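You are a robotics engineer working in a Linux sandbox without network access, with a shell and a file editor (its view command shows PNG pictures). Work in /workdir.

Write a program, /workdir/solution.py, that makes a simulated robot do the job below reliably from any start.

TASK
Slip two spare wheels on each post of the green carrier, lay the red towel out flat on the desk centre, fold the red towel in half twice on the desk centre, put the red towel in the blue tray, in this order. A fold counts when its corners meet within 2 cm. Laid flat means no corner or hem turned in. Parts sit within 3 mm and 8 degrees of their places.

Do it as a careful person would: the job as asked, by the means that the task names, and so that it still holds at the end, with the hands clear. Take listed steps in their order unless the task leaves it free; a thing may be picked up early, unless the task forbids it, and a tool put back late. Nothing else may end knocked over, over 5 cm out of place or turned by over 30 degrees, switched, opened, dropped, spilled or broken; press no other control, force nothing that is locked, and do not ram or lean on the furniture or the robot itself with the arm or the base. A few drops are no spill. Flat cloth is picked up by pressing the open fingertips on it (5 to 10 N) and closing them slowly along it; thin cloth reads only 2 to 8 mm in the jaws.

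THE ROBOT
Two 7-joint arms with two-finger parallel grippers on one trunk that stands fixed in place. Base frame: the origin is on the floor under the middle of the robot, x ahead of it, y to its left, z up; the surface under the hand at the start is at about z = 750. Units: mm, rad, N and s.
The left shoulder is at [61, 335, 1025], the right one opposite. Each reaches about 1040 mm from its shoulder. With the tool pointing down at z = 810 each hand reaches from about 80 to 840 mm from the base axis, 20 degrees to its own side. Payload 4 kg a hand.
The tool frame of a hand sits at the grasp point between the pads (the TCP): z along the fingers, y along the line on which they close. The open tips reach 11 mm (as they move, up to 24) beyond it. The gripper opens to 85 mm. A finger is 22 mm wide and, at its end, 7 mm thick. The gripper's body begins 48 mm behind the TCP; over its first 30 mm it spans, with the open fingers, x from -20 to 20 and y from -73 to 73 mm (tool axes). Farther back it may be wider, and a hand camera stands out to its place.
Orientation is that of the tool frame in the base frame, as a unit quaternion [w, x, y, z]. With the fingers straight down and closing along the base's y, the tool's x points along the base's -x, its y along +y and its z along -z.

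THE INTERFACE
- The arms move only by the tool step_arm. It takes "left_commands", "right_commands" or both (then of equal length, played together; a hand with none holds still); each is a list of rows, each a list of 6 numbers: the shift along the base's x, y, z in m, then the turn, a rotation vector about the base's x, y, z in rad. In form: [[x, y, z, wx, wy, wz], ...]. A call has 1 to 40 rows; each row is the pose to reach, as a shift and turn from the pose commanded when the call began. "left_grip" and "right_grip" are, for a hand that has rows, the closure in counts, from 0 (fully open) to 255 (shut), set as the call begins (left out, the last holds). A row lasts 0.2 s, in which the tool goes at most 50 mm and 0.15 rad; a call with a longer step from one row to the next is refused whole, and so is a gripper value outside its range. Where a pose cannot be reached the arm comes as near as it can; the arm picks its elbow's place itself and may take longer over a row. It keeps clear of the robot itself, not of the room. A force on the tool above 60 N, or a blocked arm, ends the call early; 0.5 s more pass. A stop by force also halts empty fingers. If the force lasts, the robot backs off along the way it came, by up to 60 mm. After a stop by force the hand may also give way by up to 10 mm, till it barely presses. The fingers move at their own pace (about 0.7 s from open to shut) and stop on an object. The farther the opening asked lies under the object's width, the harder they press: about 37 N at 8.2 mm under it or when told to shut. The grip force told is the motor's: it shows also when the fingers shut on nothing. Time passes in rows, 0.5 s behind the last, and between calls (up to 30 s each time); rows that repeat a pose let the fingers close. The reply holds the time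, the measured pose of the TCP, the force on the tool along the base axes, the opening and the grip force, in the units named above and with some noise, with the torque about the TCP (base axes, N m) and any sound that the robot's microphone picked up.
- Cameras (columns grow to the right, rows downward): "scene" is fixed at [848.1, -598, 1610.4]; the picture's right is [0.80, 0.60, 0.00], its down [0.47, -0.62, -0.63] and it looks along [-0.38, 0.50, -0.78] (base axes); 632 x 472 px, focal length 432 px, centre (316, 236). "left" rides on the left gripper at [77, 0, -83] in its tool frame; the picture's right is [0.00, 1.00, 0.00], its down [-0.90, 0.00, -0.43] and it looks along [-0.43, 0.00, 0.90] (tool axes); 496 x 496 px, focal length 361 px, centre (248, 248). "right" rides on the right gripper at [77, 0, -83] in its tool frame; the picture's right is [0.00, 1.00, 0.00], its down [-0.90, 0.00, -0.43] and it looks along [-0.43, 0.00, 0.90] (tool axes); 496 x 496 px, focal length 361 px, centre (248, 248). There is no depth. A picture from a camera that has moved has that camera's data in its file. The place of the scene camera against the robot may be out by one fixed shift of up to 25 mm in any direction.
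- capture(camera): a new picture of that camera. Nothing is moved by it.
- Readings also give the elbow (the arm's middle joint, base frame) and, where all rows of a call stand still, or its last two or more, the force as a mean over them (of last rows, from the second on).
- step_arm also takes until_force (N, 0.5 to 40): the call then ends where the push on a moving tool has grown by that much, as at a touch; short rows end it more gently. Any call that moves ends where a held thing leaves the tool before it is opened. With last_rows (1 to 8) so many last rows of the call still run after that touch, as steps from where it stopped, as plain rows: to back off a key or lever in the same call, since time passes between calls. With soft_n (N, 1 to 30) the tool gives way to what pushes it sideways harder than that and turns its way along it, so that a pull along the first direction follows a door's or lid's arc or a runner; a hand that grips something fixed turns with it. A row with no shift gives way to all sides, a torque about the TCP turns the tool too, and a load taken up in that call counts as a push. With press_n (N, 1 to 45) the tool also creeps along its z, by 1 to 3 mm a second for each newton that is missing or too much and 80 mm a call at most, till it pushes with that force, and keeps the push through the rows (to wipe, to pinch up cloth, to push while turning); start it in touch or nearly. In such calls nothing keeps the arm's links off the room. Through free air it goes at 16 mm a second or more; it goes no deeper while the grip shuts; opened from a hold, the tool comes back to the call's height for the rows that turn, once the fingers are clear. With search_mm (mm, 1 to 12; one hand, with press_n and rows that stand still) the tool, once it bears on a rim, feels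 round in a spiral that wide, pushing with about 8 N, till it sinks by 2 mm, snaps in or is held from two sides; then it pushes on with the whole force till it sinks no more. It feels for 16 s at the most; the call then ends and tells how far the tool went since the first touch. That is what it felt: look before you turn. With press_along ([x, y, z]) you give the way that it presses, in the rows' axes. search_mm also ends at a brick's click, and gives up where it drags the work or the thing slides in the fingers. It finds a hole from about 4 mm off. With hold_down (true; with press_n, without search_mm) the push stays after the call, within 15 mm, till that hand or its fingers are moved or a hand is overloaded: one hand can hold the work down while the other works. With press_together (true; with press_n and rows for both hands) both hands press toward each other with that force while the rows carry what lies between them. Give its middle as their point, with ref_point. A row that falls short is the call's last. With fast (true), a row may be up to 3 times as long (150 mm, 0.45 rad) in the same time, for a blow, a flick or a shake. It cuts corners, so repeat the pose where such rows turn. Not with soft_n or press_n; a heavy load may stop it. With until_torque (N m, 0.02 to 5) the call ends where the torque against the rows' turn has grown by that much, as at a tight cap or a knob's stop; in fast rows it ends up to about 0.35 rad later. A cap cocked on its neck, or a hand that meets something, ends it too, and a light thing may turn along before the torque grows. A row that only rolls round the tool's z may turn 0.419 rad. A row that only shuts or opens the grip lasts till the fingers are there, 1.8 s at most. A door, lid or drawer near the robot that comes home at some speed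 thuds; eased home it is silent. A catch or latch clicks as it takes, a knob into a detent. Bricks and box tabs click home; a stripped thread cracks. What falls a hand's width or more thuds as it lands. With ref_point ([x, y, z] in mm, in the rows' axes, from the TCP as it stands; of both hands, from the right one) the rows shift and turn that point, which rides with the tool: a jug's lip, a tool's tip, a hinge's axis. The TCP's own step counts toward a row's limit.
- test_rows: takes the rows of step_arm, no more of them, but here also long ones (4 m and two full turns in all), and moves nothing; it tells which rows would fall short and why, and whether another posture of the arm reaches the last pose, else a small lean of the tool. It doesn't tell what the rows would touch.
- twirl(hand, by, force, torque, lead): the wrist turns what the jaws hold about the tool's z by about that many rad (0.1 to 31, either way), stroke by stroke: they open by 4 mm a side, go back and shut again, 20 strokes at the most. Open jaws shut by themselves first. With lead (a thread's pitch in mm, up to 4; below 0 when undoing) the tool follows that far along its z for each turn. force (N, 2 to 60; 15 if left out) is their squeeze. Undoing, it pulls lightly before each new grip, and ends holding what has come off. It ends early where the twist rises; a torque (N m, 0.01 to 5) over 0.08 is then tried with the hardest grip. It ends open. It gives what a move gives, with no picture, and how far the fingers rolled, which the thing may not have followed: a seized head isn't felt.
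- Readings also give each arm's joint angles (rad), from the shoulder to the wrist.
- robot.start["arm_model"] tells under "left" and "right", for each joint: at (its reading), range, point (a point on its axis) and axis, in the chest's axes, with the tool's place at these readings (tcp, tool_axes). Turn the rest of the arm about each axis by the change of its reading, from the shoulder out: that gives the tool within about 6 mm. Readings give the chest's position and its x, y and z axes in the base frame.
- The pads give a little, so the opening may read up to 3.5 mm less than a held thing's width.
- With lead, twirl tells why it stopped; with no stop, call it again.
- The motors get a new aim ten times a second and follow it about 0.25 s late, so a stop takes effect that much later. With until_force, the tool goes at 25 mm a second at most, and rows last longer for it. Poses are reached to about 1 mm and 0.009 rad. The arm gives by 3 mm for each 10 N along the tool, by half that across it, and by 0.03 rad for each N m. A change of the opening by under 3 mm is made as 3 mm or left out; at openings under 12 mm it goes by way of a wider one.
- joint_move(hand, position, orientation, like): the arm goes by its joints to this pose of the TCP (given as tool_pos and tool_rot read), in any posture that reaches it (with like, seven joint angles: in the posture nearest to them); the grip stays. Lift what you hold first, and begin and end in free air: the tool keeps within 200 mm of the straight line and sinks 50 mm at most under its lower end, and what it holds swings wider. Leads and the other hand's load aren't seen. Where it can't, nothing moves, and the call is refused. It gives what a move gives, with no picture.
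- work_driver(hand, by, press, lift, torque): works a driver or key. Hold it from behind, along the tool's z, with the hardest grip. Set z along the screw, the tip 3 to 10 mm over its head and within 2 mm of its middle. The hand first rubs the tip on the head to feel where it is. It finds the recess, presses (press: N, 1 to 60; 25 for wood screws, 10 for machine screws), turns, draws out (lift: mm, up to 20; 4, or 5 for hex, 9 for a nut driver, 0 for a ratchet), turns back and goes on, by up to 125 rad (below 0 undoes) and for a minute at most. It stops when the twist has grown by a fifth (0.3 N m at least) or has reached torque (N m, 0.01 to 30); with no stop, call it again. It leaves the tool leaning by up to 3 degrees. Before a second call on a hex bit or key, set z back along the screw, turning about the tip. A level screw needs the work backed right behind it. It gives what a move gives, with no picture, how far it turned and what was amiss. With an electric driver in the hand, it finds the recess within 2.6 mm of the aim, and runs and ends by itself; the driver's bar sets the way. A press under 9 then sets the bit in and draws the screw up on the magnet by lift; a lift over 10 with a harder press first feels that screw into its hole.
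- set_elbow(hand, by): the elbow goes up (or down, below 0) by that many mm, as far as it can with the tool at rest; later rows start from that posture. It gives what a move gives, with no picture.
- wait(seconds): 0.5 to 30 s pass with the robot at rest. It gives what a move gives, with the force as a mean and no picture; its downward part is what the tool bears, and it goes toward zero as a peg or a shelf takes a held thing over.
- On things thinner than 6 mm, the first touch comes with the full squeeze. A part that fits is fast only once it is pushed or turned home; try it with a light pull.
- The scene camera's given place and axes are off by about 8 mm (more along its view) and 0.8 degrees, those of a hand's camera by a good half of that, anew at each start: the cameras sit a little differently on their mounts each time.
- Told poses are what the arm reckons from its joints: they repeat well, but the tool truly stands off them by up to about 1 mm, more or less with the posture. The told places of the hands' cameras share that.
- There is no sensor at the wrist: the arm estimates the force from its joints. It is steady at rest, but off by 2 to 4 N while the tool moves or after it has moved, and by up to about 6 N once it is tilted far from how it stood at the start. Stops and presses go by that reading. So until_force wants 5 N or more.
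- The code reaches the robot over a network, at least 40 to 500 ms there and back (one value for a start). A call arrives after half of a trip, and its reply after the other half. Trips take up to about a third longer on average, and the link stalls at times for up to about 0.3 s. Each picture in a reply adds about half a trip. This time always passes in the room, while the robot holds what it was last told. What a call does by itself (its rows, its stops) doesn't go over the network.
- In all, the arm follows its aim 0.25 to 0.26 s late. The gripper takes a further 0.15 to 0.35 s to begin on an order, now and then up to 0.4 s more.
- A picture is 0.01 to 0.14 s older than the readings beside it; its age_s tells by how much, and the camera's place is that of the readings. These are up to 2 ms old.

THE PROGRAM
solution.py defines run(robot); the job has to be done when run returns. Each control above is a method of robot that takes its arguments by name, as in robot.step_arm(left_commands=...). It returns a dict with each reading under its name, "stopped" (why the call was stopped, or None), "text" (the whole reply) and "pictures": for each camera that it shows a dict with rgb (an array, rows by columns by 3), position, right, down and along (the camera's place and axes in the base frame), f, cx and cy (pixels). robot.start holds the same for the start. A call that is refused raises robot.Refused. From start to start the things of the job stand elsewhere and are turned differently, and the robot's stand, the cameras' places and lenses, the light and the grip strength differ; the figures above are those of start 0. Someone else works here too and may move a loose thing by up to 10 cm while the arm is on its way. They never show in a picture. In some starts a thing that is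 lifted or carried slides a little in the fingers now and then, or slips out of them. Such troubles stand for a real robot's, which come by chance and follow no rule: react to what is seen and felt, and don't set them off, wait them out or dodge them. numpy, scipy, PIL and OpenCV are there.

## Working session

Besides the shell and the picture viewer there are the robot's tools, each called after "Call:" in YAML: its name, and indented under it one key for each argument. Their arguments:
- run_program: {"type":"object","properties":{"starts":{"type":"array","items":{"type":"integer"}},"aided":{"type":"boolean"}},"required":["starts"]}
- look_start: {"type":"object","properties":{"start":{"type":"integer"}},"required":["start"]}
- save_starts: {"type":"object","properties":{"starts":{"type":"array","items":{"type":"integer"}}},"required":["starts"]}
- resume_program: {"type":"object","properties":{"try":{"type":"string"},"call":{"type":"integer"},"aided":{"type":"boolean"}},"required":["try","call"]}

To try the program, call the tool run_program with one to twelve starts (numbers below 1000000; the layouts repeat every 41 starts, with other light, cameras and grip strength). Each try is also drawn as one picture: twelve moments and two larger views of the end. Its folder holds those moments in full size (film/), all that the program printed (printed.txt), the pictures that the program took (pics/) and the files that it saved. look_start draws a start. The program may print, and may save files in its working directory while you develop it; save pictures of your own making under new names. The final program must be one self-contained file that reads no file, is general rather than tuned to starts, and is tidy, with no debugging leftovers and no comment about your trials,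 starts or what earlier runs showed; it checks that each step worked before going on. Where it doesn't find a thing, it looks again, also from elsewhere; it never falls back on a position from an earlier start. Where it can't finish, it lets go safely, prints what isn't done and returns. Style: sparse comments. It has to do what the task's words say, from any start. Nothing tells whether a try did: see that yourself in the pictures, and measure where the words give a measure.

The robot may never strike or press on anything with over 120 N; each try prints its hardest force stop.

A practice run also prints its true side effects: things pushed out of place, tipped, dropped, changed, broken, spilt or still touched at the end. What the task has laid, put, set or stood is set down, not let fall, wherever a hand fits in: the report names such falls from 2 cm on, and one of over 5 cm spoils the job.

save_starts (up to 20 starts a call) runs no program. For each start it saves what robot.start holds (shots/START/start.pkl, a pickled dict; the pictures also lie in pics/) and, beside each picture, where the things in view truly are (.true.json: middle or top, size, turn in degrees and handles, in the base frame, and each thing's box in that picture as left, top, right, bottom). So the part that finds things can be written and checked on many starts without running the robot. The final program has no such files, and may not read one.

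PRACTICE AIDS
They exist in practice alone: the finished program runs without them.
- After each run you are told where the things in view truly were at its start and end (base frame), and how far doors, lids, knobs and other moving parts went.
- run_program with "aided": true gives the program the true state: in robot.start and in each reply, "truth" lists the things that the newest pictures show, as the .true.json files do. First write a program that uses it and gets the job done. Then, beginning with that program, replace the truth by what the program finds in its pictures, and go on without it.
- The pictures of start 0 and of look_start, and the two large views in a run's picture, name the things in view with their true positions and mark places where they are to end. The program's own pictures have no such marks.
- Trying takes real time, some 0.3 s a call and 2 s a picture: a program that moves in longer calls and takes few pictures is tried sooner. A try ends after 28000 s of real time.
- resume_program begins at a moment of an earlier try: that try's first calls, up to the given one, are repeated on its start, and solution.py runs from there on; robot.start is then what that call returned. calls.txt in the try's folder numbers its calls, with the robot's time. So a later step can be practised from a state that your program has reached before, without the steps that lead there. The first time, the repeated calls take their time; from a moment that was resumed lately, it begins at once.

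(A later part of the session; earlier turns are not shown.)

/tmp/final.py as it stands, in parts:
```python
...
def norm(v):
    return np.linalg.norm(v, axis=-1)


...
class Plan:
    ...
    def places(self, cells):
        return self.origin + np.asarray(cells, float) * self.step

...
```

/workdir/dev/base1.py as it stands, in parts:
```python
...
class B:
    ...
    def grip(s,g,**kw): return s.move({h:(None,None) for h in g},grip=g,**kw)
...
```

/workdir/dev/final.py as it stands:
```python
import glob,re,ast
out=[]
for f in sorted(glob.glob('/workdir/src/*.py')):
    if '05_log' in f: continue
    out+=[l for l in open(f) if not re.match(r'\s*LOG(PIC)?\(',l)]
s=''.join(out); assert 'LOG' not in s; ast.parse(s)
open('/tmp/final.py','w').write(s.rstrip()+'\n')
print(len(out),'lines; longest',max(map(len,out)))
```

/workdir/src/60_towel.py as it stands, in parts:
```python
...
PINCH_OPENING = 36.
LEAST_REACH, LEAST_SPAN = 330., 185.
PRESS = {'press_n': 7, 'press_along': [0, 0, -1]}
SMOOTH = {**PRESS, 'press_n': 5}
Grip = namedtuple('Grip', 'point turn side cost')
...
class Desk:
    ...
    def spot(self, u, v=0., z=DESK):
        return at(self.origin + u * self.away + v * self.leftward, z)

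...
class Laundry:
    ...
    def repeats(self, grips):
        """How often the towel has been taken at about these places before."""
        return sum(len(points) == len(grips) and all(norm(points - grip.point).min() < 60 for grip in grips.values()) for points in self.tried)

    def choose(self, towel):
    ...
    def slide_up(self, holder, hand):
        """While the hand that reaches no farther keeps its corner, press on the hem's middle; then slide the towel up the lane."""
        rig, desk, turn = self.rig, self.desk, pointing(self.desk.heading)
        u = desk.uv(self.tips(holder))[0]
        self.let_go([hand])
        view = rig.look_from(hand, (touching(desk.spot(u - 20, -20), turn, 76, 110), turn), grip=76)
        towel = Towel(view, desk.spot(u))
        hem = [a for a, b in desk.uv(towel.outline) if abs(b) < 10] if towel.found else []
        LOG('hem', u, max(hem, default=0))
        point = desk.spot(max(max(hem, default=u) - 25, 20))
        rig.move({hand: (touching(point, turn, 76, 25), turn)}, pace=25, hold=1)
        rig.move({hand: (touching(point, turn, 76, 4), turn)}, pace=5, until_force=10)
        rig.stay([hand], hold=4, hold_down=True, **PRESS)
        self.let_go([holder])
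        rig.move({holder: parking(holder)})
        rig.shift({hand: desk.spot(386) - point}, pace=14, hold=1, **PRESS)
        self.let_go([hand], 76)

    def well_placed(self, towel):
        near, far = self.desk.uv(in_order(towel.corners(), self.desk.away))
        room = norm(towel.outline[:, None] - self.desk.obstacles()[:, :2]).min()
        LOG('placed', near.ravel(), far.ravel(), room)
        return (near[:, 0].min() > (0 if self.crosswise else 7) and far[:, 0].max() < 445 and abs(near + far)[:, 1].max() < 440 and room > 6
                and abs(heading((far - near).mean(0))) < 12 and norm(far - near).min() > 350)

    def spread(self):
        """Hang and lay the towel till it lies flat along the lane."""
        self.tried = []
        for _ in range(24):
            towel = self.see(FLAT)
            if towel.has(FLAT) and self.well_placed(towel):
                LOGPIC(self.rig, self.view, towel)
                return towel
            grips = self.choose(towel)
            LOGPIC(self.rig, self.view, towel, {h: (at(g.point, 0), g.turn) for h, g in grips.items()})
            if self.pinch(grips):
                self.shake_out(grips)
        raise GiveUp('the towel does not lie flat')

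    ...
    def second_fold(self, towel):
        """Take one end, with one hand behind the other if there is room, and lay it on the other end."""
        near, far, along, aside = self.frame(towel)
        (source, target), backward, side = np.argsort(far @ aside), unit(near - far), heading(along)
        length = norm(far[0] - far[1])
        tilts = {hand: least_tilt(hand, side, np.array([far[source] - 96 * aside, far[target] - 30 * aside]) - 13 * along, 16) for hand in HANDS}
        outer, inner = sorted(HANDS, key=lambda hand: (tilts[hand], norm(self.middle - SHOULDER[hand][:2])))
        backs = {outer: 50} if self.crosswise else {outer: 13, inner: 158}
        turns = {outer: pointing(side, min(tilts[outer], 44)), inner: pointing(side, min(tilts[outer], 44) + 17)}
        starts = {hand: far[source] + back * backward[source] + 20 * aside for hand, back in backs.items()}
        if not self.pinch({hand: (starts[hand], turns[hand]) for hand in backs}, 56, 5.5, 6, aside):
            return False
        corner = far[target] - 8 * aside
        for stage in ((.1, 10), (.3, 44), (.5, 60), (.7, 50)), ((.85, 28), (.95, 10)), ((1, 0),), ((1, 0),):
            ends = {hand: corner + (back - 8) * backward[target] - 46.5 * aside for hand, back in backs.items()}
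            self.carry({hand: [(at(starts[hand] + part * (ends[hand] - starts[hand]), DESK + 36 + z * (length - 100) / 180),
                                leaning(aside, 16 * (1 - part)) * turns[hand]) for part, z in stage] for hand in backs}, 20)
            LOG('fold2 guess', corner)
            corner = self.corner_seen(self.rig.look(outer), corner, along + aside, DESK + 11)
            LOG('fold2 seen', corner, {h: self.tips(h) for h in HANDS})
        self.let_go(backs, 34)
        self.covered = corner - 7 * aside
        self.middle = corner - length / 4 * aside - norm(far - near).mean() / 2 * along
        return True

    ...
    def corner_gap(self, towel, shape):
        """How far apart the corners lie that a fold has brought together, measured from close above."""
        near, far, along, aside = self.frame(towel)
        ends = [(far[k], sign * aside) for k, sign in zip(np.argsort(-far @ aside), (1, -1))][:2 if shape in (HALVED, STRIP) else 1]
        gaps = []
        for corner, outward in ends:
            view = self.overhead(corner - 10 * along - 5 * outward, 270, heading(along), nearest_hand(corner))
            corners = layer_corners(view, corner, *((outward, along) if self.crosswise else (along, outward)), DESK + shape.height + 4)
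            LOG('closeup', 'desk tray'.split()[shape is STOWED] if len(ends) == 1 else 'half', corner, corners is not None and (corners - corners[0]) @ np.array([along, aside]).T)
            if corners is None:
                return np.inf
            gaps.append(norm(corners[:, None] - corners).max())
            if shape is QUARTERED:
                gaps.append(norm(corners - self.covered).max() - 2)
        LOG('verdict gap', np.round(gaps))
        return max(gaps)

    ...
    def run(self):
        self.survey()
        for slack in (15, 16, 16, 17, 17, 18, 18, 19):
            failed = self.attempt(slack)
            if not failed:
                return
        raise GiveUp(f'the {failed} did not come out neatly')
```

```bash
cd /workdir; python - <<'E'
p='src/60_towel.py'; s=open(p).read()
def rep(a,b,n=1):
    global s
    assert s.count(a)==n,(a,s.count(a)); s=s.replace(a,b)
rep("self.covered = corner - 7 * aside","self.covered = corner - (3 if self.crosswise else 8) * aside")
rep("norm(corners - self.covered).max() - 2","norm(corners - self.covered).max()")
rep("desk.spot(386) - point","desk.spot(384) - point")
rep("far[:, 0].max() < 445","far[:, 0].max() < 448")
rep("        for _ in range(24):\n","        while self.rig.state['clock'] < PATIENCE:\n")
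rep("LEAST_REACH, LEAST_SPAN = 330., 185.\n","LEAST_REACH, LEAST_SPAN = 330., 185.\nPATIENCE = 4000.\n")
rep("(15, 16, 16, 17, 17, 18, 18, 19)","(15, 16, 16, 17, 17, 17, 18, 18, 18, 19)")
rep('''        """How often the towel has been taken at about these places before."""
        return sum(len(points) == len(grips) and all(norm(points - grip.point).min() < 60 for grip in grips.values()) for points in self.tried)
''','''        """How often the towel has lately been taken at about these places."""
        return sum(len(points) == len(grips) and all(norm(points - grip.point).min() < 60 for grip in grips.values())
                   for points in self.tried[-12:])
''')
open(p,'w').write(s)
E
python dev/final.py; awk 'length>132{print FILENAME":"FNR": "length": "$0}' /tmp/final.py | cut -c14-; python - <<'E'
import ast,re,collections
s=open('/tmp/final.py').read(); t=ast.parse(s)
names=[n.name for n in ast.walk(t) if isinstance(n,(ast.FunctionDef,ast.ClassDef))]+[x.id for n in t.body if isinstance(n,ast.Assign) for tt in n.targets for x in ast.walk(tt) if isinstance(x,ast.Name)]
print('unused globals/methods',[n for n in names if len(re.findall(r'\b'+n+r'\b',s))<2])
for f in ast.walk(t):
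    if isinstance(f,ast.FunctionDef):
        st={n.id for n in ast.walk(f) if isinstance(n,ast.Name) and isinstance(n.ctx,ast.Store)}|{a.arg for a in f.args.args}
        ld={n.id for n in ast.walk(f) if isinstance(n,ast.Name) and isinstance(n.ctx,ast.Load)}
        if st-ld-{'_'}: print(f.name,st-ld-{'_'})
print([a for a in set(re.findall(r'self\.(\w+)',s)) if len(re.findall(r'\.'+a+r'\b',s))<2 and 'def '+a not in s])
E
```

```text
1528 lines; longest 149
:149: 140:         flat.append(np.clip(128 + 200 * (cv2.GaussianBlur(grey, (0, 0), 1.2) - cv2.GaussianBlur(grey, (0, 0), 7)), 0, 255).astype(np.uint8))
:318: 137:                 good = view.inside(found) & (sample(green[0], found - 3 * outward) > .08) & (sample(green[0], found + 3 * outward) < .03)
:334: 139:         return middle, view.size_of(POST, ball), toward(heading(middle - view.project(self.on_post(post, 0))) + np.linspace(-105, 105, 21))
:353: 133:         return max(leans, key=lambda c: sum(c.tip_contrast(v, g, p) for v, g in zip(views, greens) for p in (0, 1) if not c.load[p]))
:362: 139:                     terms.append(partial(Carrier.wheel_misses, view=view, post=post, pixels=self.upper_wheel(post).rim_pixels(view, span)))
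:579: 134:         return np.array([self.corner_near(quad[k], unit(quad[(k + 1) % 4] - quad[k]), unit(quad[k - 1] - quad[k])) for k in range(4)])
:624: 147: HAND_BALLS = np.array([[0, 0, 12, 13], [0, 20, 12, 13], [0, -20, 12, 13], [0, 30, -15, 18], [0, -30, -15, 18], [0, 38, -45, 25], [0, -38, -45, 25],
:625: 134:                        [0, 0, -80, 44], [80, 0, -92, 28], [0, 0, -130, 44], [50, 22, -172, 25], [50, -22, -172, 25], [0, 0, -180, 46],
:758: 133:         orders += [{first: [goals[first]] * 2, second: [self.pose(second), goals[second]]} for first, second in (HANDS, HANDS[::-1])]
:771: 142:             if stopped or all(norm(self.place(h) - p) < within and (self.turn(h) * r.inv()).magnitude() < .02 for h, (p, r) in goals.items()):
:795: 139:             if before is None or (norm(self.place(camera) - before[0]) < .45 and (self.turn(camera) * before[1].inv()).magnitude() < .004):
:910: 133:         wheel = max(wheels, key=lambda w: self.grasp(w, [o for o in wheels if o is not w])[0] - norm(w.top - self.carrier.top) / 100)
:989: 134:             rig.move({hand: (rig.place(hand) - ((rig.place(hand) - seat) @ axis + 3) * axis, turn)}, pace=5, until_force=14, soft_n=5)
:999: 148:             rig.follow({hand: [(at(rig.place(hand), DESK + 170), rig.turn(hand)), (at(place, DESK + 170), turn), (place + 45 * UP, turn)]}, pace=25)
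:1107: 133:         pose = viewpoint(hand, at(target, DESK), distance, bearing(hand, target) if side is None else side, 25, 8 * (distance > 300))
:1143: 137:             view = self.overhead(target, distance, self.desk.heading, self.bearer if norm(target - self.desk.tray[0]) < 130 else 'right')
:1157: 134:             return {hand: (touching(grips[hand][0], rolled(hand, opening), opening, height), rolled(hand, opening)) for hand in grips}
:1215: 140:                 + np.maximum(12 - room, 0) / 16 + np.maximum(np.maximum(reach - FAR + 8, NEAR - reach), 0) / 8 + np.maximum(-outer, 0) / 10)
:1227: 139:         ways = {(hand, tip.index, first): self.corner_grips(hand, tip, first) for hand in HANDS for tip in tips for first in (True, False)}
:1231: 138:                 left, right = (np.array([balls(touching(g.point, g.turn, PINCH_OPENING), g.turn) for g in grips[hand]]) for hand in HANDS)
:1232: 139:                 cost = np.add.outer(*([g.cost for g in grips[hand]] for hand in HANDS)) + np.maximum(20 - gap(left[:, None], right), 0) / 6
:1257: 140:             half = toward(heading(line) + part * wrapped(desk.heading + 90 - heading(line))) * (norm(line) + part * (span - norm(line))) / 2
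:1287: 135:             grips = self.hand_over(grips, *sorted(HANDS, key=lambda hand: (self.desk.limit(hand, 0) < LEAST_REACH, rig.opening(hand))))
:1289: 135:         if len(self.holding(grips)) == 2 and len(self.tried) > 2 and span < 205 and rig.opening(thin) < 5.2 < 6.5 < rig.opening(thick):
:1292: 148:             grips = {hand: grip._replace(side=self.desk.heading + OUTWARD[hand] * (0, 45, 90)[len(self.tried) % 3]) for hand, grip in grips.items()}
:1299: 144:             self.carry({hand: [(desk.spot(min(u, limit, 391 - 19 * abs(toward(grips[hand].side) @ desk.leftward)), OUTWARD[hand] * span / 2, z),
:1336: 140:         return (near[:, 0].min() > (0 if self.crosswise else 7) and far[:, 0].max() < 448 and abs(near + far)[:, 1].max() < 440 and room > 6
:1387: 141:             turns, pull = [pointing(heading(aside), least_tilt(hand, heading(aside), [near[k], far[k]])) for k, hand in enumerate(hands)], 50
:1398: 137:             self.carry({hand: [(at(start[k] + part * (end[k] - start[k]), DESK + max(scale * z, 26)), leaning(-outward[k], 5) * turns[k])
:1412: 145:         tilts = {hand: least_tilt(hand, side, np.array([far[source] - 96 * aside, far[target] - 30 * aside]) - 13 * along, 16) for hand in HANDS}
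:1431: 133:         """Take all layers beside the four corners, draw the towel into the tray with the rest trailing, and smooth the pinch out."""
:1465: 135:             corners = layer_corners(view, corner, *((outward, along) if self.crosswise else (along, outward)), DESK + shape.height + 4)
unused globals/methods []
spot_tray {'green'}
corner_seen {'self'}
corner_gap {'near'}
[]
```

```bash
cd /workdir; ls; ls src dev; wc -l src/*; cat dev/final.py
```

```text
b.sh
dev
pics
runs
shots
solution.py
src
start0
v
v.sh
dev:
base0.py
base1.py
crop.py
data.py
e1.py
e10.py
e11.py
e12.py
e2.py
e3.py
e4.py
e5.py
e6.py
e7.py
e8.py
e9.py
f2.py
final.py
g1.py
g2.py
g3.py
h1.py
heaps.py
load.py
m.py
means.py
mk.py
mount1.npy
mount11.npy
mount13.npy
mount14.npy
mount23.npy
mount5.npy
opt.py
p2.py
pin.py
pk.py
plans.py
plans2.py
r_cycle.py
r_full.py
r_pinch.py
r_stow.py
r_towel.py
r_wheels.py
raw.py
s.sh
s1.py
sheet.py
st.py
st2.py
sum.py
t_cal.py
t_car.py
t_chk.py
t_choose.py
t_cu.py
t_cu2.py
t_edge.py
t_gap.py
t_h.py
t_lane.py
t_lay.py
t_lc.py
t_left.py
t_one.py
t_pairs.py
t_pairs2.py
t_pin.py
t_seen.py
t_sm.py
t_sm2.py
t_sm3.py
t_sm4.py
t_st.py
t_top.py
t_tuck.py
t_tw.py
t_wh.py
tab.py
x1.py
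x2.py
x3.py
x4.py
x5.py
x6.py

src:
00_head.py
05_log.py
10_view.py
20_parts.py
30_cloth.py
40_rig.py
50_wheels.py
60_towel.py
90_run.py
   65 src/00_head.py
   27 src/05_log.py
  126 src/10_view.py
  226 src/20_parts.py
  204 src/30_cloth.py
  208 src/40_rig.py
  211 src/50_wheels.py
  505 src/60_towel.py
   26 src/90_run.py
 1598 total
import glob,re,ast
out=[]
for f in sorted(glob.glob('/workdir/src/*.py')):
    if '05_log' in f: continue
    out+=[l for l in open(f) if not re.match(r'\s*LOG(PIC)?\(',l)]
s=''.join(out); assert 'LOG' not in s; ast.parse(s)
open('/tmp/final.py','w').write(s.rstrip()+'\n')
print(len(out),'lines; longest',max(map(len,out)))
```

```bash
cd /workdir; python dev/final.py; sed -n 1,620p /tmp/final.py
```

```text
1528 lines; longest 149
"""Mounts four wheels on the carrier, then flattens the towel, folds it twice and puts it in the tray."""
import itertools
from collections import namedtuple
from functools import partial

import cv2
import numpy as np
from scipy import ndimage
from scipy.optimize import least_squares
from scipy.spatial.transform import Rotation as Rot

HANDS = ('left', 'right')
SHOULDER = {'left': np.array([61., 335., 1025.]), 'right': np.array([61., -335., 1025.])}
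UP = np.array([0., 0., 1.])
DESK = 750.
LENS_AT, LENS_ALONG = np.array([77., 0., -83.]), np.array([-.43, 0., .903])


class GiveUp(Exception):
    """A step could not be finished."""


def unit(v):
    v = np.asarray(v, float)
    return v / np.maximum(np.linalg.norm(v, axis=-1, keepdims=True), 1e-9)


def norm(v):
    return np.linalg.norm(v, axis=-1)


def at(xy, z):
    xy = np.asarray(xy, float)[..., :2]
    return np.concatenate([xy, np.broadcast_to(z, xy.shape[:-1])[..., None]], -1)


def cross2(a, b):
    return a[..., 0] * b[..., 1] - a[..., 1] * b[..., 0]


def left_of(v):
    return np.stack([-v[..., 1], v[..., 0]], -1)


def heading(v):
    return float(np.degrees(np.arctan2(v[1], v[0])))


def toward(degrees):
    return np.stack([np.cos(np.radians(degrees)), np.sin(np.radians(degrees))], -1)


def between(a, b):
    return float(np.degrees(np.arccos(np.clip(unit(a) @ unit(b), -1, 1))))


def swing(a, b):
    """The shortest rotation that takes direction a to direction b."""
    return Rot.from_rotvec(unit(np.cross(a, b)) * np.radians(between(a, b)))


def tip_length(opening):
    return np.interp(opening, [0, 20, 45, 65, 85], [24, 23.5, 21, 17, 11])


# ---------------------------------------------------------------- cameras

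class View:
    """A picture with its camera's place, corrected by the mount's error (shift in mm, turn in rad)."""

    def __init__(self, picture, error=np.zeros(6)):
        self.rgb = np.ascontiguousarray(np.asarray(picture['rgb'])[..., :3], np.uint8)
        self.f = float(picture['f'])
        self.centre = np.array([picture['cx'], picture['cy']], float) - .5
        axes = np.array([picture['right'], picture['down'], picture['along']], float).T
        self.told = np.array(picture['position'], float), Rot.from_matrix(axes).as_matrix()
        self.clear = np.ones(self.rgb.shape[:2], np.uint8)
        self.correct(error)

    def correct(self, error):
        place, axes = self.told
        self.place = place + axes @ error[:3]
        self.axes = axes @ Rot.from_rotvec(error[3:]).as_matrix()

    def project(self, points):
        q = (np.asarray(points, float) - self.place) @ self.axes
        return self.centre + self.f * q[..., :2] / np.maximum(q[..., 2:], 1.)

    def rays(self, pixels):
        return unit(at((np.asarray(pixels, float) - self.centre) / self.f, 1.) @ self.axes.T)

    def on_level(self, pixels, z):
        rays = self.rays(pixels)
        return self.place + rays * (z - self.place[2]) / np.minimum(rays[..., 2:], -1e-3)

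    def inside(self, pixels, margin=3):
        size = np.array(self.rgb.shape[1::-1])
        return np.all((pixels >= margin) & (pixels <= size - 1 - margin), -1)

    def hide_fingers(self, place, turn, opening):
        gap = opening / 2 - 1.5
        for side in (-1, 1):
            for box in (((-13, 13), (gap, gap + 11), (-30, tip_length(opening) + 2)), ((-21, 21), (gap, gap + 32), (-55, -22)),
                        ((-21, 21), (0, 75), (-60, -47))):
                corners = place + turn.apply(np.array(list(itertools.product(*box))) * [1, side, 1])
                cv2.fillConvexPoly(self.clear, cv2.convexHull(self.project(corners).clip(-3000, 3000).astype(np.int32)), 0)

    def size_of(self, mm, point):
        return mm * self.f / max((point - self.place) @ self.axes[:, 2], 1.)


def sample(image, pixels):
    return ndimage.map_coordinates(image, [pixels[..., 1], pixels[..., 0]], order=1, mode='nearest', output=float)


def triangulate(places, rays, track):
    across = np.eye(3) - rays[:, :, None] * rays[:, None, :]
    a, b = np.zeros((track.max() + 1, 3, 3)), np.zeros((track.max() + 1, 3))
    np.add.at(a, track, across)
    np.add.at(b, track, np.einsum('nij,nj->ni', across, places))
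    return np.linalg.solve(a + 1e-9 * np.eye(3), b[..., None])[..., 0]


class Plan:
    """A square grid on the desk, seen from above."""

    def __init__(self, middle, half, step=1.):
        self.origin, self.step, self.n = np.asarray(middle, float)[:2] - half, step, int(2 * half / step)

    def places(self, cells):
        return self.origin + np.asarray(cells, float) * self.step

    def cells(self, places):
        return (np.asarray(places, float)[..., :2] - self.origin) / self.step

    def grid(self):
        return self.places(np.stack(np.meshgrid(np.arange(self.n), np.arange(self.n)), -1))

    def warp(self, view, image, z):
        pixels = view.project(at(self.grid(), z)).astype(np.float32)
        return cv2.remap(image, pixels, None, cv2.INTER_LINEAR)


def feature_tracks(views, middle):
    """Rows of (track, view, column, row) for marks on the desk that three or more views share."""
    plan, level, flat, clear = Plan(middle, 300, .75), DESK + 12, [], []
    for view in views:
        grey = np.log(plan.warp(view, view.rgb[..., 1], level).astype(np.float32) + 25)
        flat.append(np.clip(128 + 200 * (cv2.GaussianBlur(grey, (0, 0), 1.2) - cv2.GaussianBlur(grey, (0, 0), 7)), 0, 255).astype(np.uint8))
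        clear.append(cv2.erode(plan.warp(view, view.clear, level), np.ones((21, 21))))
    marks = cv2.goodFeaturesToTrack(flat[0], 300, .02, 8, mask=clear[0], blockSize=7)
    if marks is None:
        return np.zeros((0, 4))
    rows, count = [], np.zeros(len(marks))
    for n, view in enumerate(views):
        there, found, _ = cv2.calcOpticalFlowPyrLK(flat[0], flat[n], marks, None, winSize=(17, 17), maxLevel=3)
        back = cv2.calcOpticalFlowPyrLK(flat[n], flat[0], there, None, winSize=(17, 17), maxLevel=3)[0]
        good = (found[:, 0] > 0) & (norm(back - marks)[:, 0] < .4) & (sample(clear[n], there[:, 0]) > .5)
        for k in np.flatnonzero(good):
            a, b = (cv2.getRectSubPix(im, (15, 15), tuple(map(float, p[k, 0]))) for im, p in ((flat[0], marks), (flat[n], there)))
            if cv2.matchTemplate(a, b, cv2.TM_CCOEFF_NORMED)[0, 0] > .85:
                rows.append((k, n, *view.project(at(plan.places(there[k, 0]), level))))
                count[k] += 1
    return np.array([r for r in rows if count[r[0]] >= 3]).reshape(-1, 4)


def mount_error(views, middle):
    """The error of a hand camera's mount that makes its views agree, or None."""
    rows = feature_tracks(views, middle)

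    def misses(error):
        places, rays, seen = np.zeros((len(rows), 3)), np.zeros((len(rows), 3)), np.zeros((len(rows), 2))
        for n, view in enumerate(views):
            view.correct(error)
            places[index == n], rays[index == n] = view.place, view.rays(rows[index == n, 2:])
        points = triangulate(places, rays, track)[track]
        for n, view in enumerate(views):
            seen[index == n] = view.project(points[index == n])
        return seen - rows[:, 2:]

    error, spread = np.zeros(6), np.array([5, 5, 5, .005, .005, .005])
    for limit in (3., 1.5, 1., 1.):
        if len(set(rows[:, 0])) < 12:
            return None
        track, index = np.unique(rows[:, 0], return_inverse=True)[1], rows[:, 1]
        error = least_squares(lambda e: np.append(misses(e), .4 * e / spread), error, x_scale=spread,
                              loss='cauchy', f_scale=limit / 2).x
        rows = rows[~np.isin(track, track[norm(misses(error)) > limit])]
    return error


# ---------------------------------------------------------------- wheels and carrier

RIM, TYRE, WHEEL_HIGH = 15.9, 25., 24.
PLATE = np.array([143.5, 59.5, 4.5])
POST_OUT, POST_HIGH, POST, BALL = 40., 57., 4.15, 52.8
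LIP = 1.
GLOW = .5


def find_edges(image, pixels, outward, span):
    """Where the image falls most steeply along each outward line, with the levels on both sides."""
    steps = np.arange(-span - 2, span + 2.01, .5)
    profile = sample(image, pixels[:, None] + steps[:, None] * outward[:, None])
    fall = -ndimage.gaussian_filter1d(profile, 1.5, axis=1, order=1, mode='nearest')
    k, n = fall[:, 4:-4].argmax(1) + 4, np.arange(len(pixels))
    a, b, c = fall[n, k - 1], fall[n, k], fall[n, k + 1]
    shift = steps[k] + .25 * np.clip((a - c) / np.minimum(a - 2 * b + c, -1e-9), -1, 1)
    return pixels + shift[:, None] * outward, profile[n, k - 4], profile[n, k + 4]


class Wheel:
    """The middle of a wheel's upper face and its axis."""

    def __init__(self, top, axis=UP):
        self.top, self.axis = np.array(top, float), unit(axis)

    @property
    def middle(self):
        return self.top - self.axis * WHEEL_HIGH / 2

    @property
    def tilt(self):
        return between(self.axis, UP)

    def circle(self, radius, n=72):
        angle = np.linspace(0, 2 * np.pi, n, endpoint=False)
        return self.top + swing(UP, self.axis).apply(radius * np.stack([np.cos(angle), np.sin(angle), 0 * angle], 1))

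    def rim_pixels(self, view, span):
        guess = view.project(self.circle(RIM))
        outward = unit(guess - view.project(self.top))
        found, bright, dark = find_edges(view.rgb[..., 1], guess, outward, max(2., view.size_of(span, self.top)))
        good = view.inside(found) & (bright > 1.6 * dark + 8)
        return found[good] if good.mean() > .5 else found[:0]

    def rim_misses(self, view, pixels):
        rays = view.rays(pixels)
        hits = view.place + rays * ((self.top - view.place) @ self.axis / (rays @ self.axis))[:, None]
        return (norm(hits - self.top) - RIM) * view.size_of(1, self.top) - GLOW

    def has_bore(self, view):
        level = [sample(view.rgb[..., 1], view.project(self.circle(radius))) for radius in (1.5, 11.)]
        return np.percentile(level[0], 25) < .75 * np.median(level[1])

    def moved(self, x):
        return Wheel(self.top + x[:3], self.axis + at(x[3:], 0) / 30)

    def refined(self, views, spans=(4., 2., 1.)):
        """The wheel near this one that the views show, or None."""
        wheel = self
        for span in spans:
            edges = [(v, e) for v in views for e in [wheel.rim_pixels(v, span)] if len(e)]
            if not edges:
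                return None
            fit = least_squares(lambda x: np.concatenate([wheel.moved(x).rim_misses(v, e) for v, e in edges] + [x / 20]),
                                np.zeros(5), loss='soft_l1', f_scale=.3)
            wheel = wheel.moved(fit.x)
        return wheel if (abs(fit.fun) < .8).sum() > 40 * len(edges) else None


def spot_wheels(view, level=DESK + 30):
    """Rough places of the white discs with a black ring round them."""
    white = cv2.GaussianBlur(view.rgb[..., 1], (0, 0), .8)
    found = []
    for threshold in (110, 80, 140, 60, 45, 33):
        for outline in cv2.findContours((white > threshold).astype(np.uint8), cv2.RETR_LIST, cv2.CHAIN_APPROX_NONE)[0]:
            if not 20 < len(outline) < 700:
                continue
            pixel, sizes, _ = cv2.fitEllipse(outline)
            if not np.isfinite(sizes).all() or not .93 < cv2.contourArea(outline) / (np.pi / 4 * np.prod(sizes) + 1e-6) < 1.05:
                continue
            wheel = Wheel(view.on_level(pixel, level))
            if not .72 < max(sizes) / view.size_of(2 * RIM, wheel.top) < 1.4 or any(norm(w.top - wheel.top) < 15 for w in found):
                continue
            outline = outline[:, 0] - np.array(pixel)
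            rim = np.median([sample(view.rgb[..., c], pixel + .7 * outline) for c in range(3)], 1)
            tyre = np.percentile(sample(white, pixel + 1.25 * outline), 85)
            if rim[1] > 1.8 * tyre + 8 and rim.min() > .55 * rim.max():
                found.append(wheel)
    return found


def greenness(view):
    """Green over red and blue: as a share of the brightness, and plainly."""
    red, green, blue = cv2.split(cv2.GaussianBlur(view.rgb.astype(np.float32), (0, 0), .6))
    return (green - np.maximum(red, blue)) / (green + 15), green - red


class Carrier:
    """The middle of the plate's upper face, its turn, and the wheels on each post."""

    def __init__(self, top, turn, load=(0, 0)):
        self.top, self.turn, self.load = np.array(top, float), turn, tuple(load)
        self.along, self.across, self.axis = turn.as_matrix().T

    def on_post(self, post, height):
        return self.top + self.along * POST_OUT * (2 * post - 1) + self.axis * height

    def upper_wheel(self, post):
        return Wheel(self.on_post(post, self.load[post] * WHEEL_HIGH + LIP), self.axis)

    def corners(self):
        return self.top + self.turn.apply(np.array(list(itertools.product((-.5, .5), (-.5, .5), (0, -1)))) * PLATE)

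    def moved(self, x):
        return Carrier(self.top + x[:3], Rot.from_rotvec(x[3:] / 50) * self.turn, self.load)

    def plate_pixels(self, view, green, span):
        corners = view.project(self.corners())
        ring = cv2.convexHull(corners.astype(np.float32), returnPoints=False)[:, 0]
        edges = []
        for i, j in zip(ring, np.roll(ring, -1)):
            if i // 2 != j // 2:
                guess = corners[i] + np.linspace(.05, .95, 24)[:, None] * (corners[j] - corners[i])
                outward = np.tile(-left_of(unit(corners[j] - corners[i])), (len(guess), 1))
                found = find_edges(green[1], guess, outward, max(2., view.size_of(span, self.top)))[0]
                good = view.inside(found) & (sample(green[0], found - 3 * outward) > .08) & (sample(green[0], found + 3 * outward) < .03)
                for post in np.flatnonzero(self.load):
                    wheel = self.upper_wheel(post)
                    for rim in (wheel.top, wheel.middle, self.on_post(post, 0)):
                        good &= norm(found - view.project(rim)) > view.size_of(TYRE + 2, rim)
                edges += [(i, j, *p) for p in found[good]]
        return np.array(edges).reshape(-1, 4)

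    def plate_misses(self, view, edges):
        corners = view.project(self.corners())
        a, b = corners[edges[:, 0].astype(int)], corners[edges[:, 1].astype(int)]
        return cross2(unit(b - a), edges[:, 2:] - a)

    def tip_circle(self, view, post):
        ball = self.on_post(post, BALL)
        middle = view.project(ball)
        return middle, view.size_of(POST, ball), toward(heading(middle - view.project(self.on_post(post, 0))) + np.linspace(-105, 105, 21))

    def tip_pixels(self, view, green, post, span):
        middle, radius, outward = self.tip_circle(view, post)
        found = find_edges(-green[1], middle + radius * outward, outward, max(1.5, radius * min(span, 2) / POST))[0]
        return found[view.inside(found) & (sample(green[0], found + 3 * outward) > .08)]

    def tip_misses(self, view, post, pixels):
        middle, radius, _ = self.tip_circle(view, post)
        return norm(pixels - middle) - radius
< truncated lines 345-356 >
...self, views, greens, span, posts):
        """Functions that tell, in pixels, how far a carrier is from the edges seen near this one's."""
        terms = []
        for view, green in zip(views, greens):
            terms.append(partial(Carrier.plate_misses, view=view, edges=self.plate_pixels(view, green, span)))
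            for post in posts:
                if self.load[post]:
                    terms.append(partial(Carrier.wheel_misses, view=view, post=post, pixels=self.upper_wheel(post).rim_pixels(view, span)))
                else:
                    terms.append(partial(Carrier.tip_misses, view=view, post=post, pixels=self.tip_pixels(view, green, post, span)))
        return terms

    def wheel_misses(self, view, post, pixels):
        return .6 * self.upper_wheel(post).rim_misses(view, pixels)

    def refined(self, views):
        """The carrier near this one that the views show, or None."""
        carrier, greens = self, [greenness(v) for v in views]
        for span, posts in ((9., ()), (4., ()), (5., (0, 1)), (2.5, (0, 1)), (1.2, (0, 1))):
            if span == 5. and not all(self.load):
                carrier = carrier.leaned(views, greens)
            terms, stiff = carrier.evidence(views, greens, span, posts), np.array([0, 0, 1, 5, 5, 0]) * (not posts) + .1
            fit = least_squares(lambda x: np.concatenate([t(carrier.moved(x)) for t in terms] + [x * stiff]),
                                np.zeros(6), loss='soft_l1', f_scale=span / 3)
            carrier = carrier.moved(fit.x)
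        hits = np.array([(abs(t(carrier)) < 1.2).sum() for t in terms]).reshape(-1, 3).sum(0)
        return carrier if hits[0] > 20 and hits[1:].min() > 10 and abs(carrier.top[2] - DESK - 12) < 9 else None

    def counted(self, view):
        """This carrier with as many wheels on each post as the view shows."""
        spotted, load = spot_wheels(view, DESK + 50), []
        for post in (0, 1):
            guesses = [w for w in spotted if norm((w.top - self.on_post(post, 36))[:2]) < 20]
            guesses += [Wheel(self.on_post(post, n * WHEEL_HIGH + LIP), self.axis) for n in (1, 2)]
            wheel = next((w for guess in guesses for w in [guess.refined([view])] if w), None)
            load.append(int(np.clip(round((wheel.top - self.top) @ self.axis / WHEEL_HIGH), 1, 2)) if wheel else 0)
        return Carrier(self.top, self.turn, load)

    def stands(self, view):
        """False if the view shows that the plate is no longer here."""
        edges = self.plate_pixels(view, greenness(view), 5.)
        misses = abs(self.plate_misses(view, edges)) / view.size_of(1, self.top)
        return len(misses) > 8 and np.percentile(misses, 75) < 2


def spot_carrier(view, like=None):
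    """Rough place of the green plate, which wheels may partly hide."""
    mask = cv2.morphologyEx((greenness(view)[0] > .08).astype(np.uint8), cv2.MORPH_OPEN, np.ones((2, 2)))
    patches = [view.on_level(outline[:, 0], DESK + 11)[:, :2].astype(np.float32)
               for outline in cv2.findContours(mask, cv2.RETR_EXTERNAL, cv2.CHAIN_APPROX_NONE)[0] if len(outline) > 20]
    groups = [np.concatenate([p for p in patches if norm(p.mean(0) - q.mean(0)) < 140]) for q in patches]
    best = 30, None
    for points in patches + groups:
        middle, (a, b), angle = cv2.minAreaRect(points)
        miss, angle = abs(max(a, b) - PLATE[0]) + abs(min(a, b) - PLATE[1]), angle + 90 * (a < b)
        if like and toward(angle) @ like.along[:2] < 0:
            angle += 180
        if miss < best[0]:
            best = miss, Carrier(at(middle, DESK + 14), Rot.from_euler('z', angle, degrees=True))
    return best[1]


# ---------------------------------------------------------------- desk, tray and towel in pictures

HEM, SIDE = 280., 390.
TRAY = np.array([260., 200.])
Tip = namedtuple('Tip', 'index point inward score')
Shape = namedtuple('Shape', 'height sides slack notch area')
FLAT = Shape(3, (HEM, HEM, SIDE, SIDE), 16, 7, 103700)
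HALVED = Shape(10, (188, 191, 280, 284), 13, 14, 51000)
STRIP = Shape(10, (133, 136, 390, 397), 13, 14, 50000)
QUARTERED = Shape(18, (131, 143, 194, 200), 14, 12, 25000)
STOWED = Shape(22, (133, 139, 188, 197), 18, 16, 24000)


def disc(radius):
    return cv2.getStructuringElement(cv2.MORPH_ELLIPSE, (2 * int(radius) + 1,) * 2)


def largest_patch(mask):
    outlines = cv2.findContours(mask.astype(np.uint8), cv2.RETR_EXTERNAL, cv2.CHAIN_APPROX_NONE)[0]
    return max(outlines, key=cv2.contourArea)[:, 0] if outlines else np.zeros((0, 2), np.int32)


def fit_line(points):
    line = cv2.fitLine(np.asarray(points, np.float32), cv2.DIST_HUBER, 0, .01, .01).ravel().astype(float)
    return line[2:], line[:2]


def meet(first, second):
    (p, a), (q, b) = first, second
    return p + a * cross2(q - p, b) / (cross2(a, b) or 1e-9)


def step_edges(view):
    """Places at desk level where the picture turns sharply brighter, and in which direction."""
    grey = cv2.GaussianBlur(np.uint8(100 * np.log(view.rgb.min(2) / 25. + 1)), (0, 0), 1)
    rows, columns = np.nonzero((cv2.Canny(grey, 25, 50, L2gradient=True) > 0) & (cv2.erode(view.clear, disc(4)) > 0))
    pixels, slope = np.stack([columns, rows], 1), np.stack(np.gradient(grey.astype(float))[::-1], -1)[rows, columns]
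    places = view.on_level(pixels, DESK)[:, :2]
    return places, left_of(unit(view.on_level(pixels + left_of(unit(slope)), DESK)[:, :2] - places))


def front_edge(views, things):
    """A point on the line before these things on which two views agree, and the direction away from the robot; or None."""
    edges, best = [step_edges(view) for view in views], (80, None, None)
    for away in toward(np.arange(-50, 50, .4) + heading(things[0])) if len(views) > 1 else ():
        facing = [places[brighter @ away > .94] for places, brighter in edges]
        depths = np.arange(-340, -40, 2.) + min(things @ away)
        votes = np.sort([np.convolve(np.histogram(p @ away, depths)[0], np.ones(3), 'same') for p in facing], 0)[-2]
        if votes.max() > best[0]:
            points = np.concatenate(facing)
            best = votes.max(), points[abs(points @ away - depths[votes.argmax()] - 1) < 6], away
    if best[1] is None:
        return None
    point, along = fit_line(best[1])
    return point, left_of(along) * np.sign(left_of(along) @ best[2])


def spot_tray(view):
    """The tray's middle and long direction, or None unless its four sides are in view."""
    red, green, blue = cv2.split(cv2.GaussianBlur(view.rgb.astype(np.float32), (0, 0), 1))
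    mask = cv2.morphologyEx((blue - red > .12 * blue + 4).astype(np.uint8), cv2.MORPH_OPEN, disc(1))
    patches = [view.on_level(outline[:, 0], DESK + 28)[:, :2].astype(np.float32)
               for outline in cv2.findContours(mask, cv2.RETR_EXTERNAL, cv2.CHAIN_APPROX_NONE)[0]
               if len(outline) > 100 and view.inside(outline[:, 0]).all()]
    for points in patches + [np.concatenate(pair) for pair in itertools.combinations(patches, 2)]:
        middle, (a, b), angle = cv2.minAreaRect(points)
        if np.all(abs([max(a, b), min(a, b)] - TRAY - 5) < 15):
            return np.array(middle), toward(angle + 90 * (a < b))
    return None


def redness(view):
    red, green, blue = cv2.split(cv2.GaussianBlur(view.rgb.astype(np.float32), (0, 0), .6))
    return (red - green) / (red + 12) - .8 * np.maximum(green - blue, 0) / (red + 12)


class Towel:
    """The towel's outline on the desk, counter-clockwise in steps of 2 mm, and its stripes."""

    def __init__(self, view, middle, level=DESK + 3):
        self.plan = plan = Plan(middle, 420, 1.)
        red = plan.warp(view, redness(view), level) > .27
        red = cv2.morphologyEx(red.astype(np.uint8), cv2.MORPH_OPEN, disc(2))
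        outline = largest_patch(cv2.morphologyEx(red, cv2.MORPH_CLOSE, disc(17)))
        self.mask = cv2.fillPoly(np.zeros_like(red), [outline], 1) if len(outline) else 0 * red
        self.area = float(self.mask.sum())
        self.found = self.area > 6000
        if not self.found:
            return
        self.light = plan.warp(view, view.rgb[..., 0], level).astype(np.float32)
        green = plan.warp(view, view.rgb[..., 1], level)
        stripes = (self.mask > red) & (green > 1.5 * np.median(green[red > 0]))
        self.stripes = cv2.morphologyEx(stripes.astype(np.uint8), cv2.MORPH_OPEN, disc(3))
        self.whole = not (cv2.dilate(self.mask, disc(4)) > plan.warp(view, view.clear, level)).any()
        self.middle = plan.places(np.argwhere(self.mask).mean(0)[::-1])
        points = ndimage.gaussian_filter1d(plan.places(outline), 1.5, axis=0, mode='wrap')
        if cross2(points, np.roll(points, -1, 0)).sum() < 0:
            points = points[::-1]
        run = np.append(0, np.cumsum(norm(np.diff(points, axis=0))))
        self.outline = np.stack([np.interp(np.arange(0, run[-1], 2), run, p) for p in points.T], 1)
        self.to_stripe = cv2.distanceTransform(1 - self.stripes, cv2.DIST_L2, 3)

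    def value(self, image, places):
        return sample(image, self.plan.cells(places))

    def bend(self, span):
        """By how many degrees the outline turns left within span mm of each of its points."""
        back, ahead = self.outline - np.roll(self.outline, span // 2, 0), np.roll(self.outline, -span // 2, 0) - self.outline
        return np.degrees(np.arctan2(cross2(back, ahead), (back * ahead).sum(1)))

    def tips(self):
        """The outline's points that may be corners, each with a score of about 1 for a true one."""
        sharp, mid, wide = self.bend(8), self.bend(20), self.bend(44)
        peaks = np.flatnonzero((mid == ndimage.maximum_filter1d(mid, 21, mode='wrap')) & (mid > 22))
        shade = np.hypot(*np.gradient(cv2.GaussianBlur(np.log(self.light + 10), (0, 0), 1.5)))
        tips = []
        for i in peaks:
            point, edges = self.outline[i], unit(self.outline.take([i - 12, i + 12], 0, mode='wrap') - self.outline[i])
            inward = unit(left_of(edges[1] - edges[0]))
            patch = point + (np.arange(14, 46, 4)[:, None, None] * toward(heading(inward) + np.arange(-24, 25, 8))).reshape(-1, 2)
            pointed = np.clip((sharp.take(range(i - 2, i + 3), mode='wrap').max() - 25) / 35, 0, 1)
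            square = 2 * np.exp(-((mid[i] - 85) / 30) ** 2) + np.exp(-((wide[i] - 88) / 30) ** 2)
            plain = np.clip((self.value(self.to_stripe, point[None])[0] - 20) / 40, 0, 1)
            smooth = np.clip(1.5 - self.value(shade, patch).mean() / .015, 0, 1)
            tips.append(Tip(i, point, inward, (pointed + square + plain + smooth) / 6))
        return tips

    def hem_score(self, a, b):
        """How much the outline from tip a to tip b looks like a short hem."""
        way = self.outline.take(range(a.index, b.index + len(self.outline) * (b.index < a.index)), 0, mode='wrap')
        length, gap = 2 * len(way), self.value(self.to_stripe, way)
        return (np.interp(length, [100, 200, 255, 295, 340, 420], [0, .6, 1, 1, .4, 0])
                * np.interp(np.percentile(gap, 5), [3, 15, 50], [.15, .6, 1]))

    def quad(self):
        """The four corners, counter-clockwise, of the straight sides that fit the outline best."""
        corners = cv2.boxPoints(cv2.minAreaRect(self.outline.astype(np.float32))).astype(float)
        if cross2(corners[1] - corners[0], corners[2] - corners[1]) < 0:
            corners = corners[::-1]
        for _ in range(2):
            sides = np.roll(corners, -1, 0) - corners
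            nearest = abs(cross2(unit(sides), self.outline[:, None] - corners)).argmin(1)
            if np.bincount(nearest, minlength=4).min() < 10:
                break
            lines = [fit_line(self.outline[nearest == k]) for k in range(4)]
            corners = np.array([meet(lines[k - 1], lines[k]) for k in range(4)])
        return corners

    def corner_near(self, guess, ahead, back):
        """Where the edges that run from about guess in these two directions meet."""
        lines = []
        for along in (ahead, back):
            offset = self.outline - guess
            on = (abs(offset @ along - 34) < 26) & (abs(cross2(along, offset)) < 16)
            if on.sum() < 8:
                return guess
            point, direction = fit_line(self.outline[on])
            lines.append((point, direction if abs(direction @ along) > .95 else along))
        return meet(*lines)

    def corners(self):
        quad = self.quad()
        return np.array([self.corner_near(quad[k], unit(quad[(k + 1) % 4] - quad[k]), unit(quad[k - 1] - quad[k])) for k in range(4)])

    def has(self, shape):
        """Whether the outline is a full rectangle of this shape, with an unbroken stripe across it."""
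        corners = self.corners()
        sides = np.sort(norm(np.roll(corners, -1, 0) - corners))
        notch = max(norm(self.outline - corner).min() for corner in corners)
        stripe = max(cv2.minAreaRect(largest_patch(self.stripes))[1]) if self.stripes.any() else 0
        return (abs(sides - shape.sides).max() <= shape.slack and notch <= shape.notch and self.area >= shape.area
                and stripe >= .84 * shape.sides[0])

    def outer_corners(self, corner, to_hem, to_side):
        """The corners of any layers that stand out near a corner."""
        close = self.outline[norm(self.outline - corner) < 55]
        return [close[(close @ (a * to_hem + b * to_side)).argmax()] for a, b in ((3, 1), (1, 1), (1, 2))] if len(close) else []


def inmost_edge(view, level, corner, outward, lengthwise):
    """The inmost sharp line that runs beside a corner, as a point and a direction."""
    depths, runs, slopes = np.arange(-40, 16, .5), np.arange(-32, -5, 1.), np.arange(-.4, .41, .04)
    points = corner + (depths[:, None] + slopes[:, None, None] * runs)[..., None] * outward + runs[:, None] * lengthwise
    light = np.stack([sample(np.log(view.rgb[..., k] + 20.), view.project(at(points, level))) for k in (0, 1)])
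    sharp = np.subtract(*(ndimage.gaussian_filter(light, (0, 0, blur, 1.5), (0, 0, 1, 0)) for blur in (1.6, 5)))
    sharp = np.maximum(*(np.percentile(sign * sharp, 25, 3) for sign in (1, -1))).max(0)
    strength = sharp.max(0)
    peaks = np.flatnonzero((strength >= min(.011, strength.max())) & (strength == ndimage.maximum_filter1d(strength, 15)))
    return corner + depths[peaks[0]] * outward, unit(lengthwise + slopes[sharp[:, peaks[0]].argmax()] * outward)


def layer_corners(view, corner, to_hem, to_side, level):
    """The corners of a folded towel's layers that show from straight above, the uppermost one last."""
    towel = Towel(view, corner, level)
    outer = towel.outer_corners(corner, to_hem, to_side) if towel.found else []
    if not outer:
        return None
    top = outer[1]
    for _ in range(2):
        side = inmost_edge(view, level, top, to_side, to_hem)
        top = meet(side, inmost_edge(view, level, side[0], to_hem, to_side))
    return np.array([*outer, top])

# ---------------------------------------------------------------- arms
```

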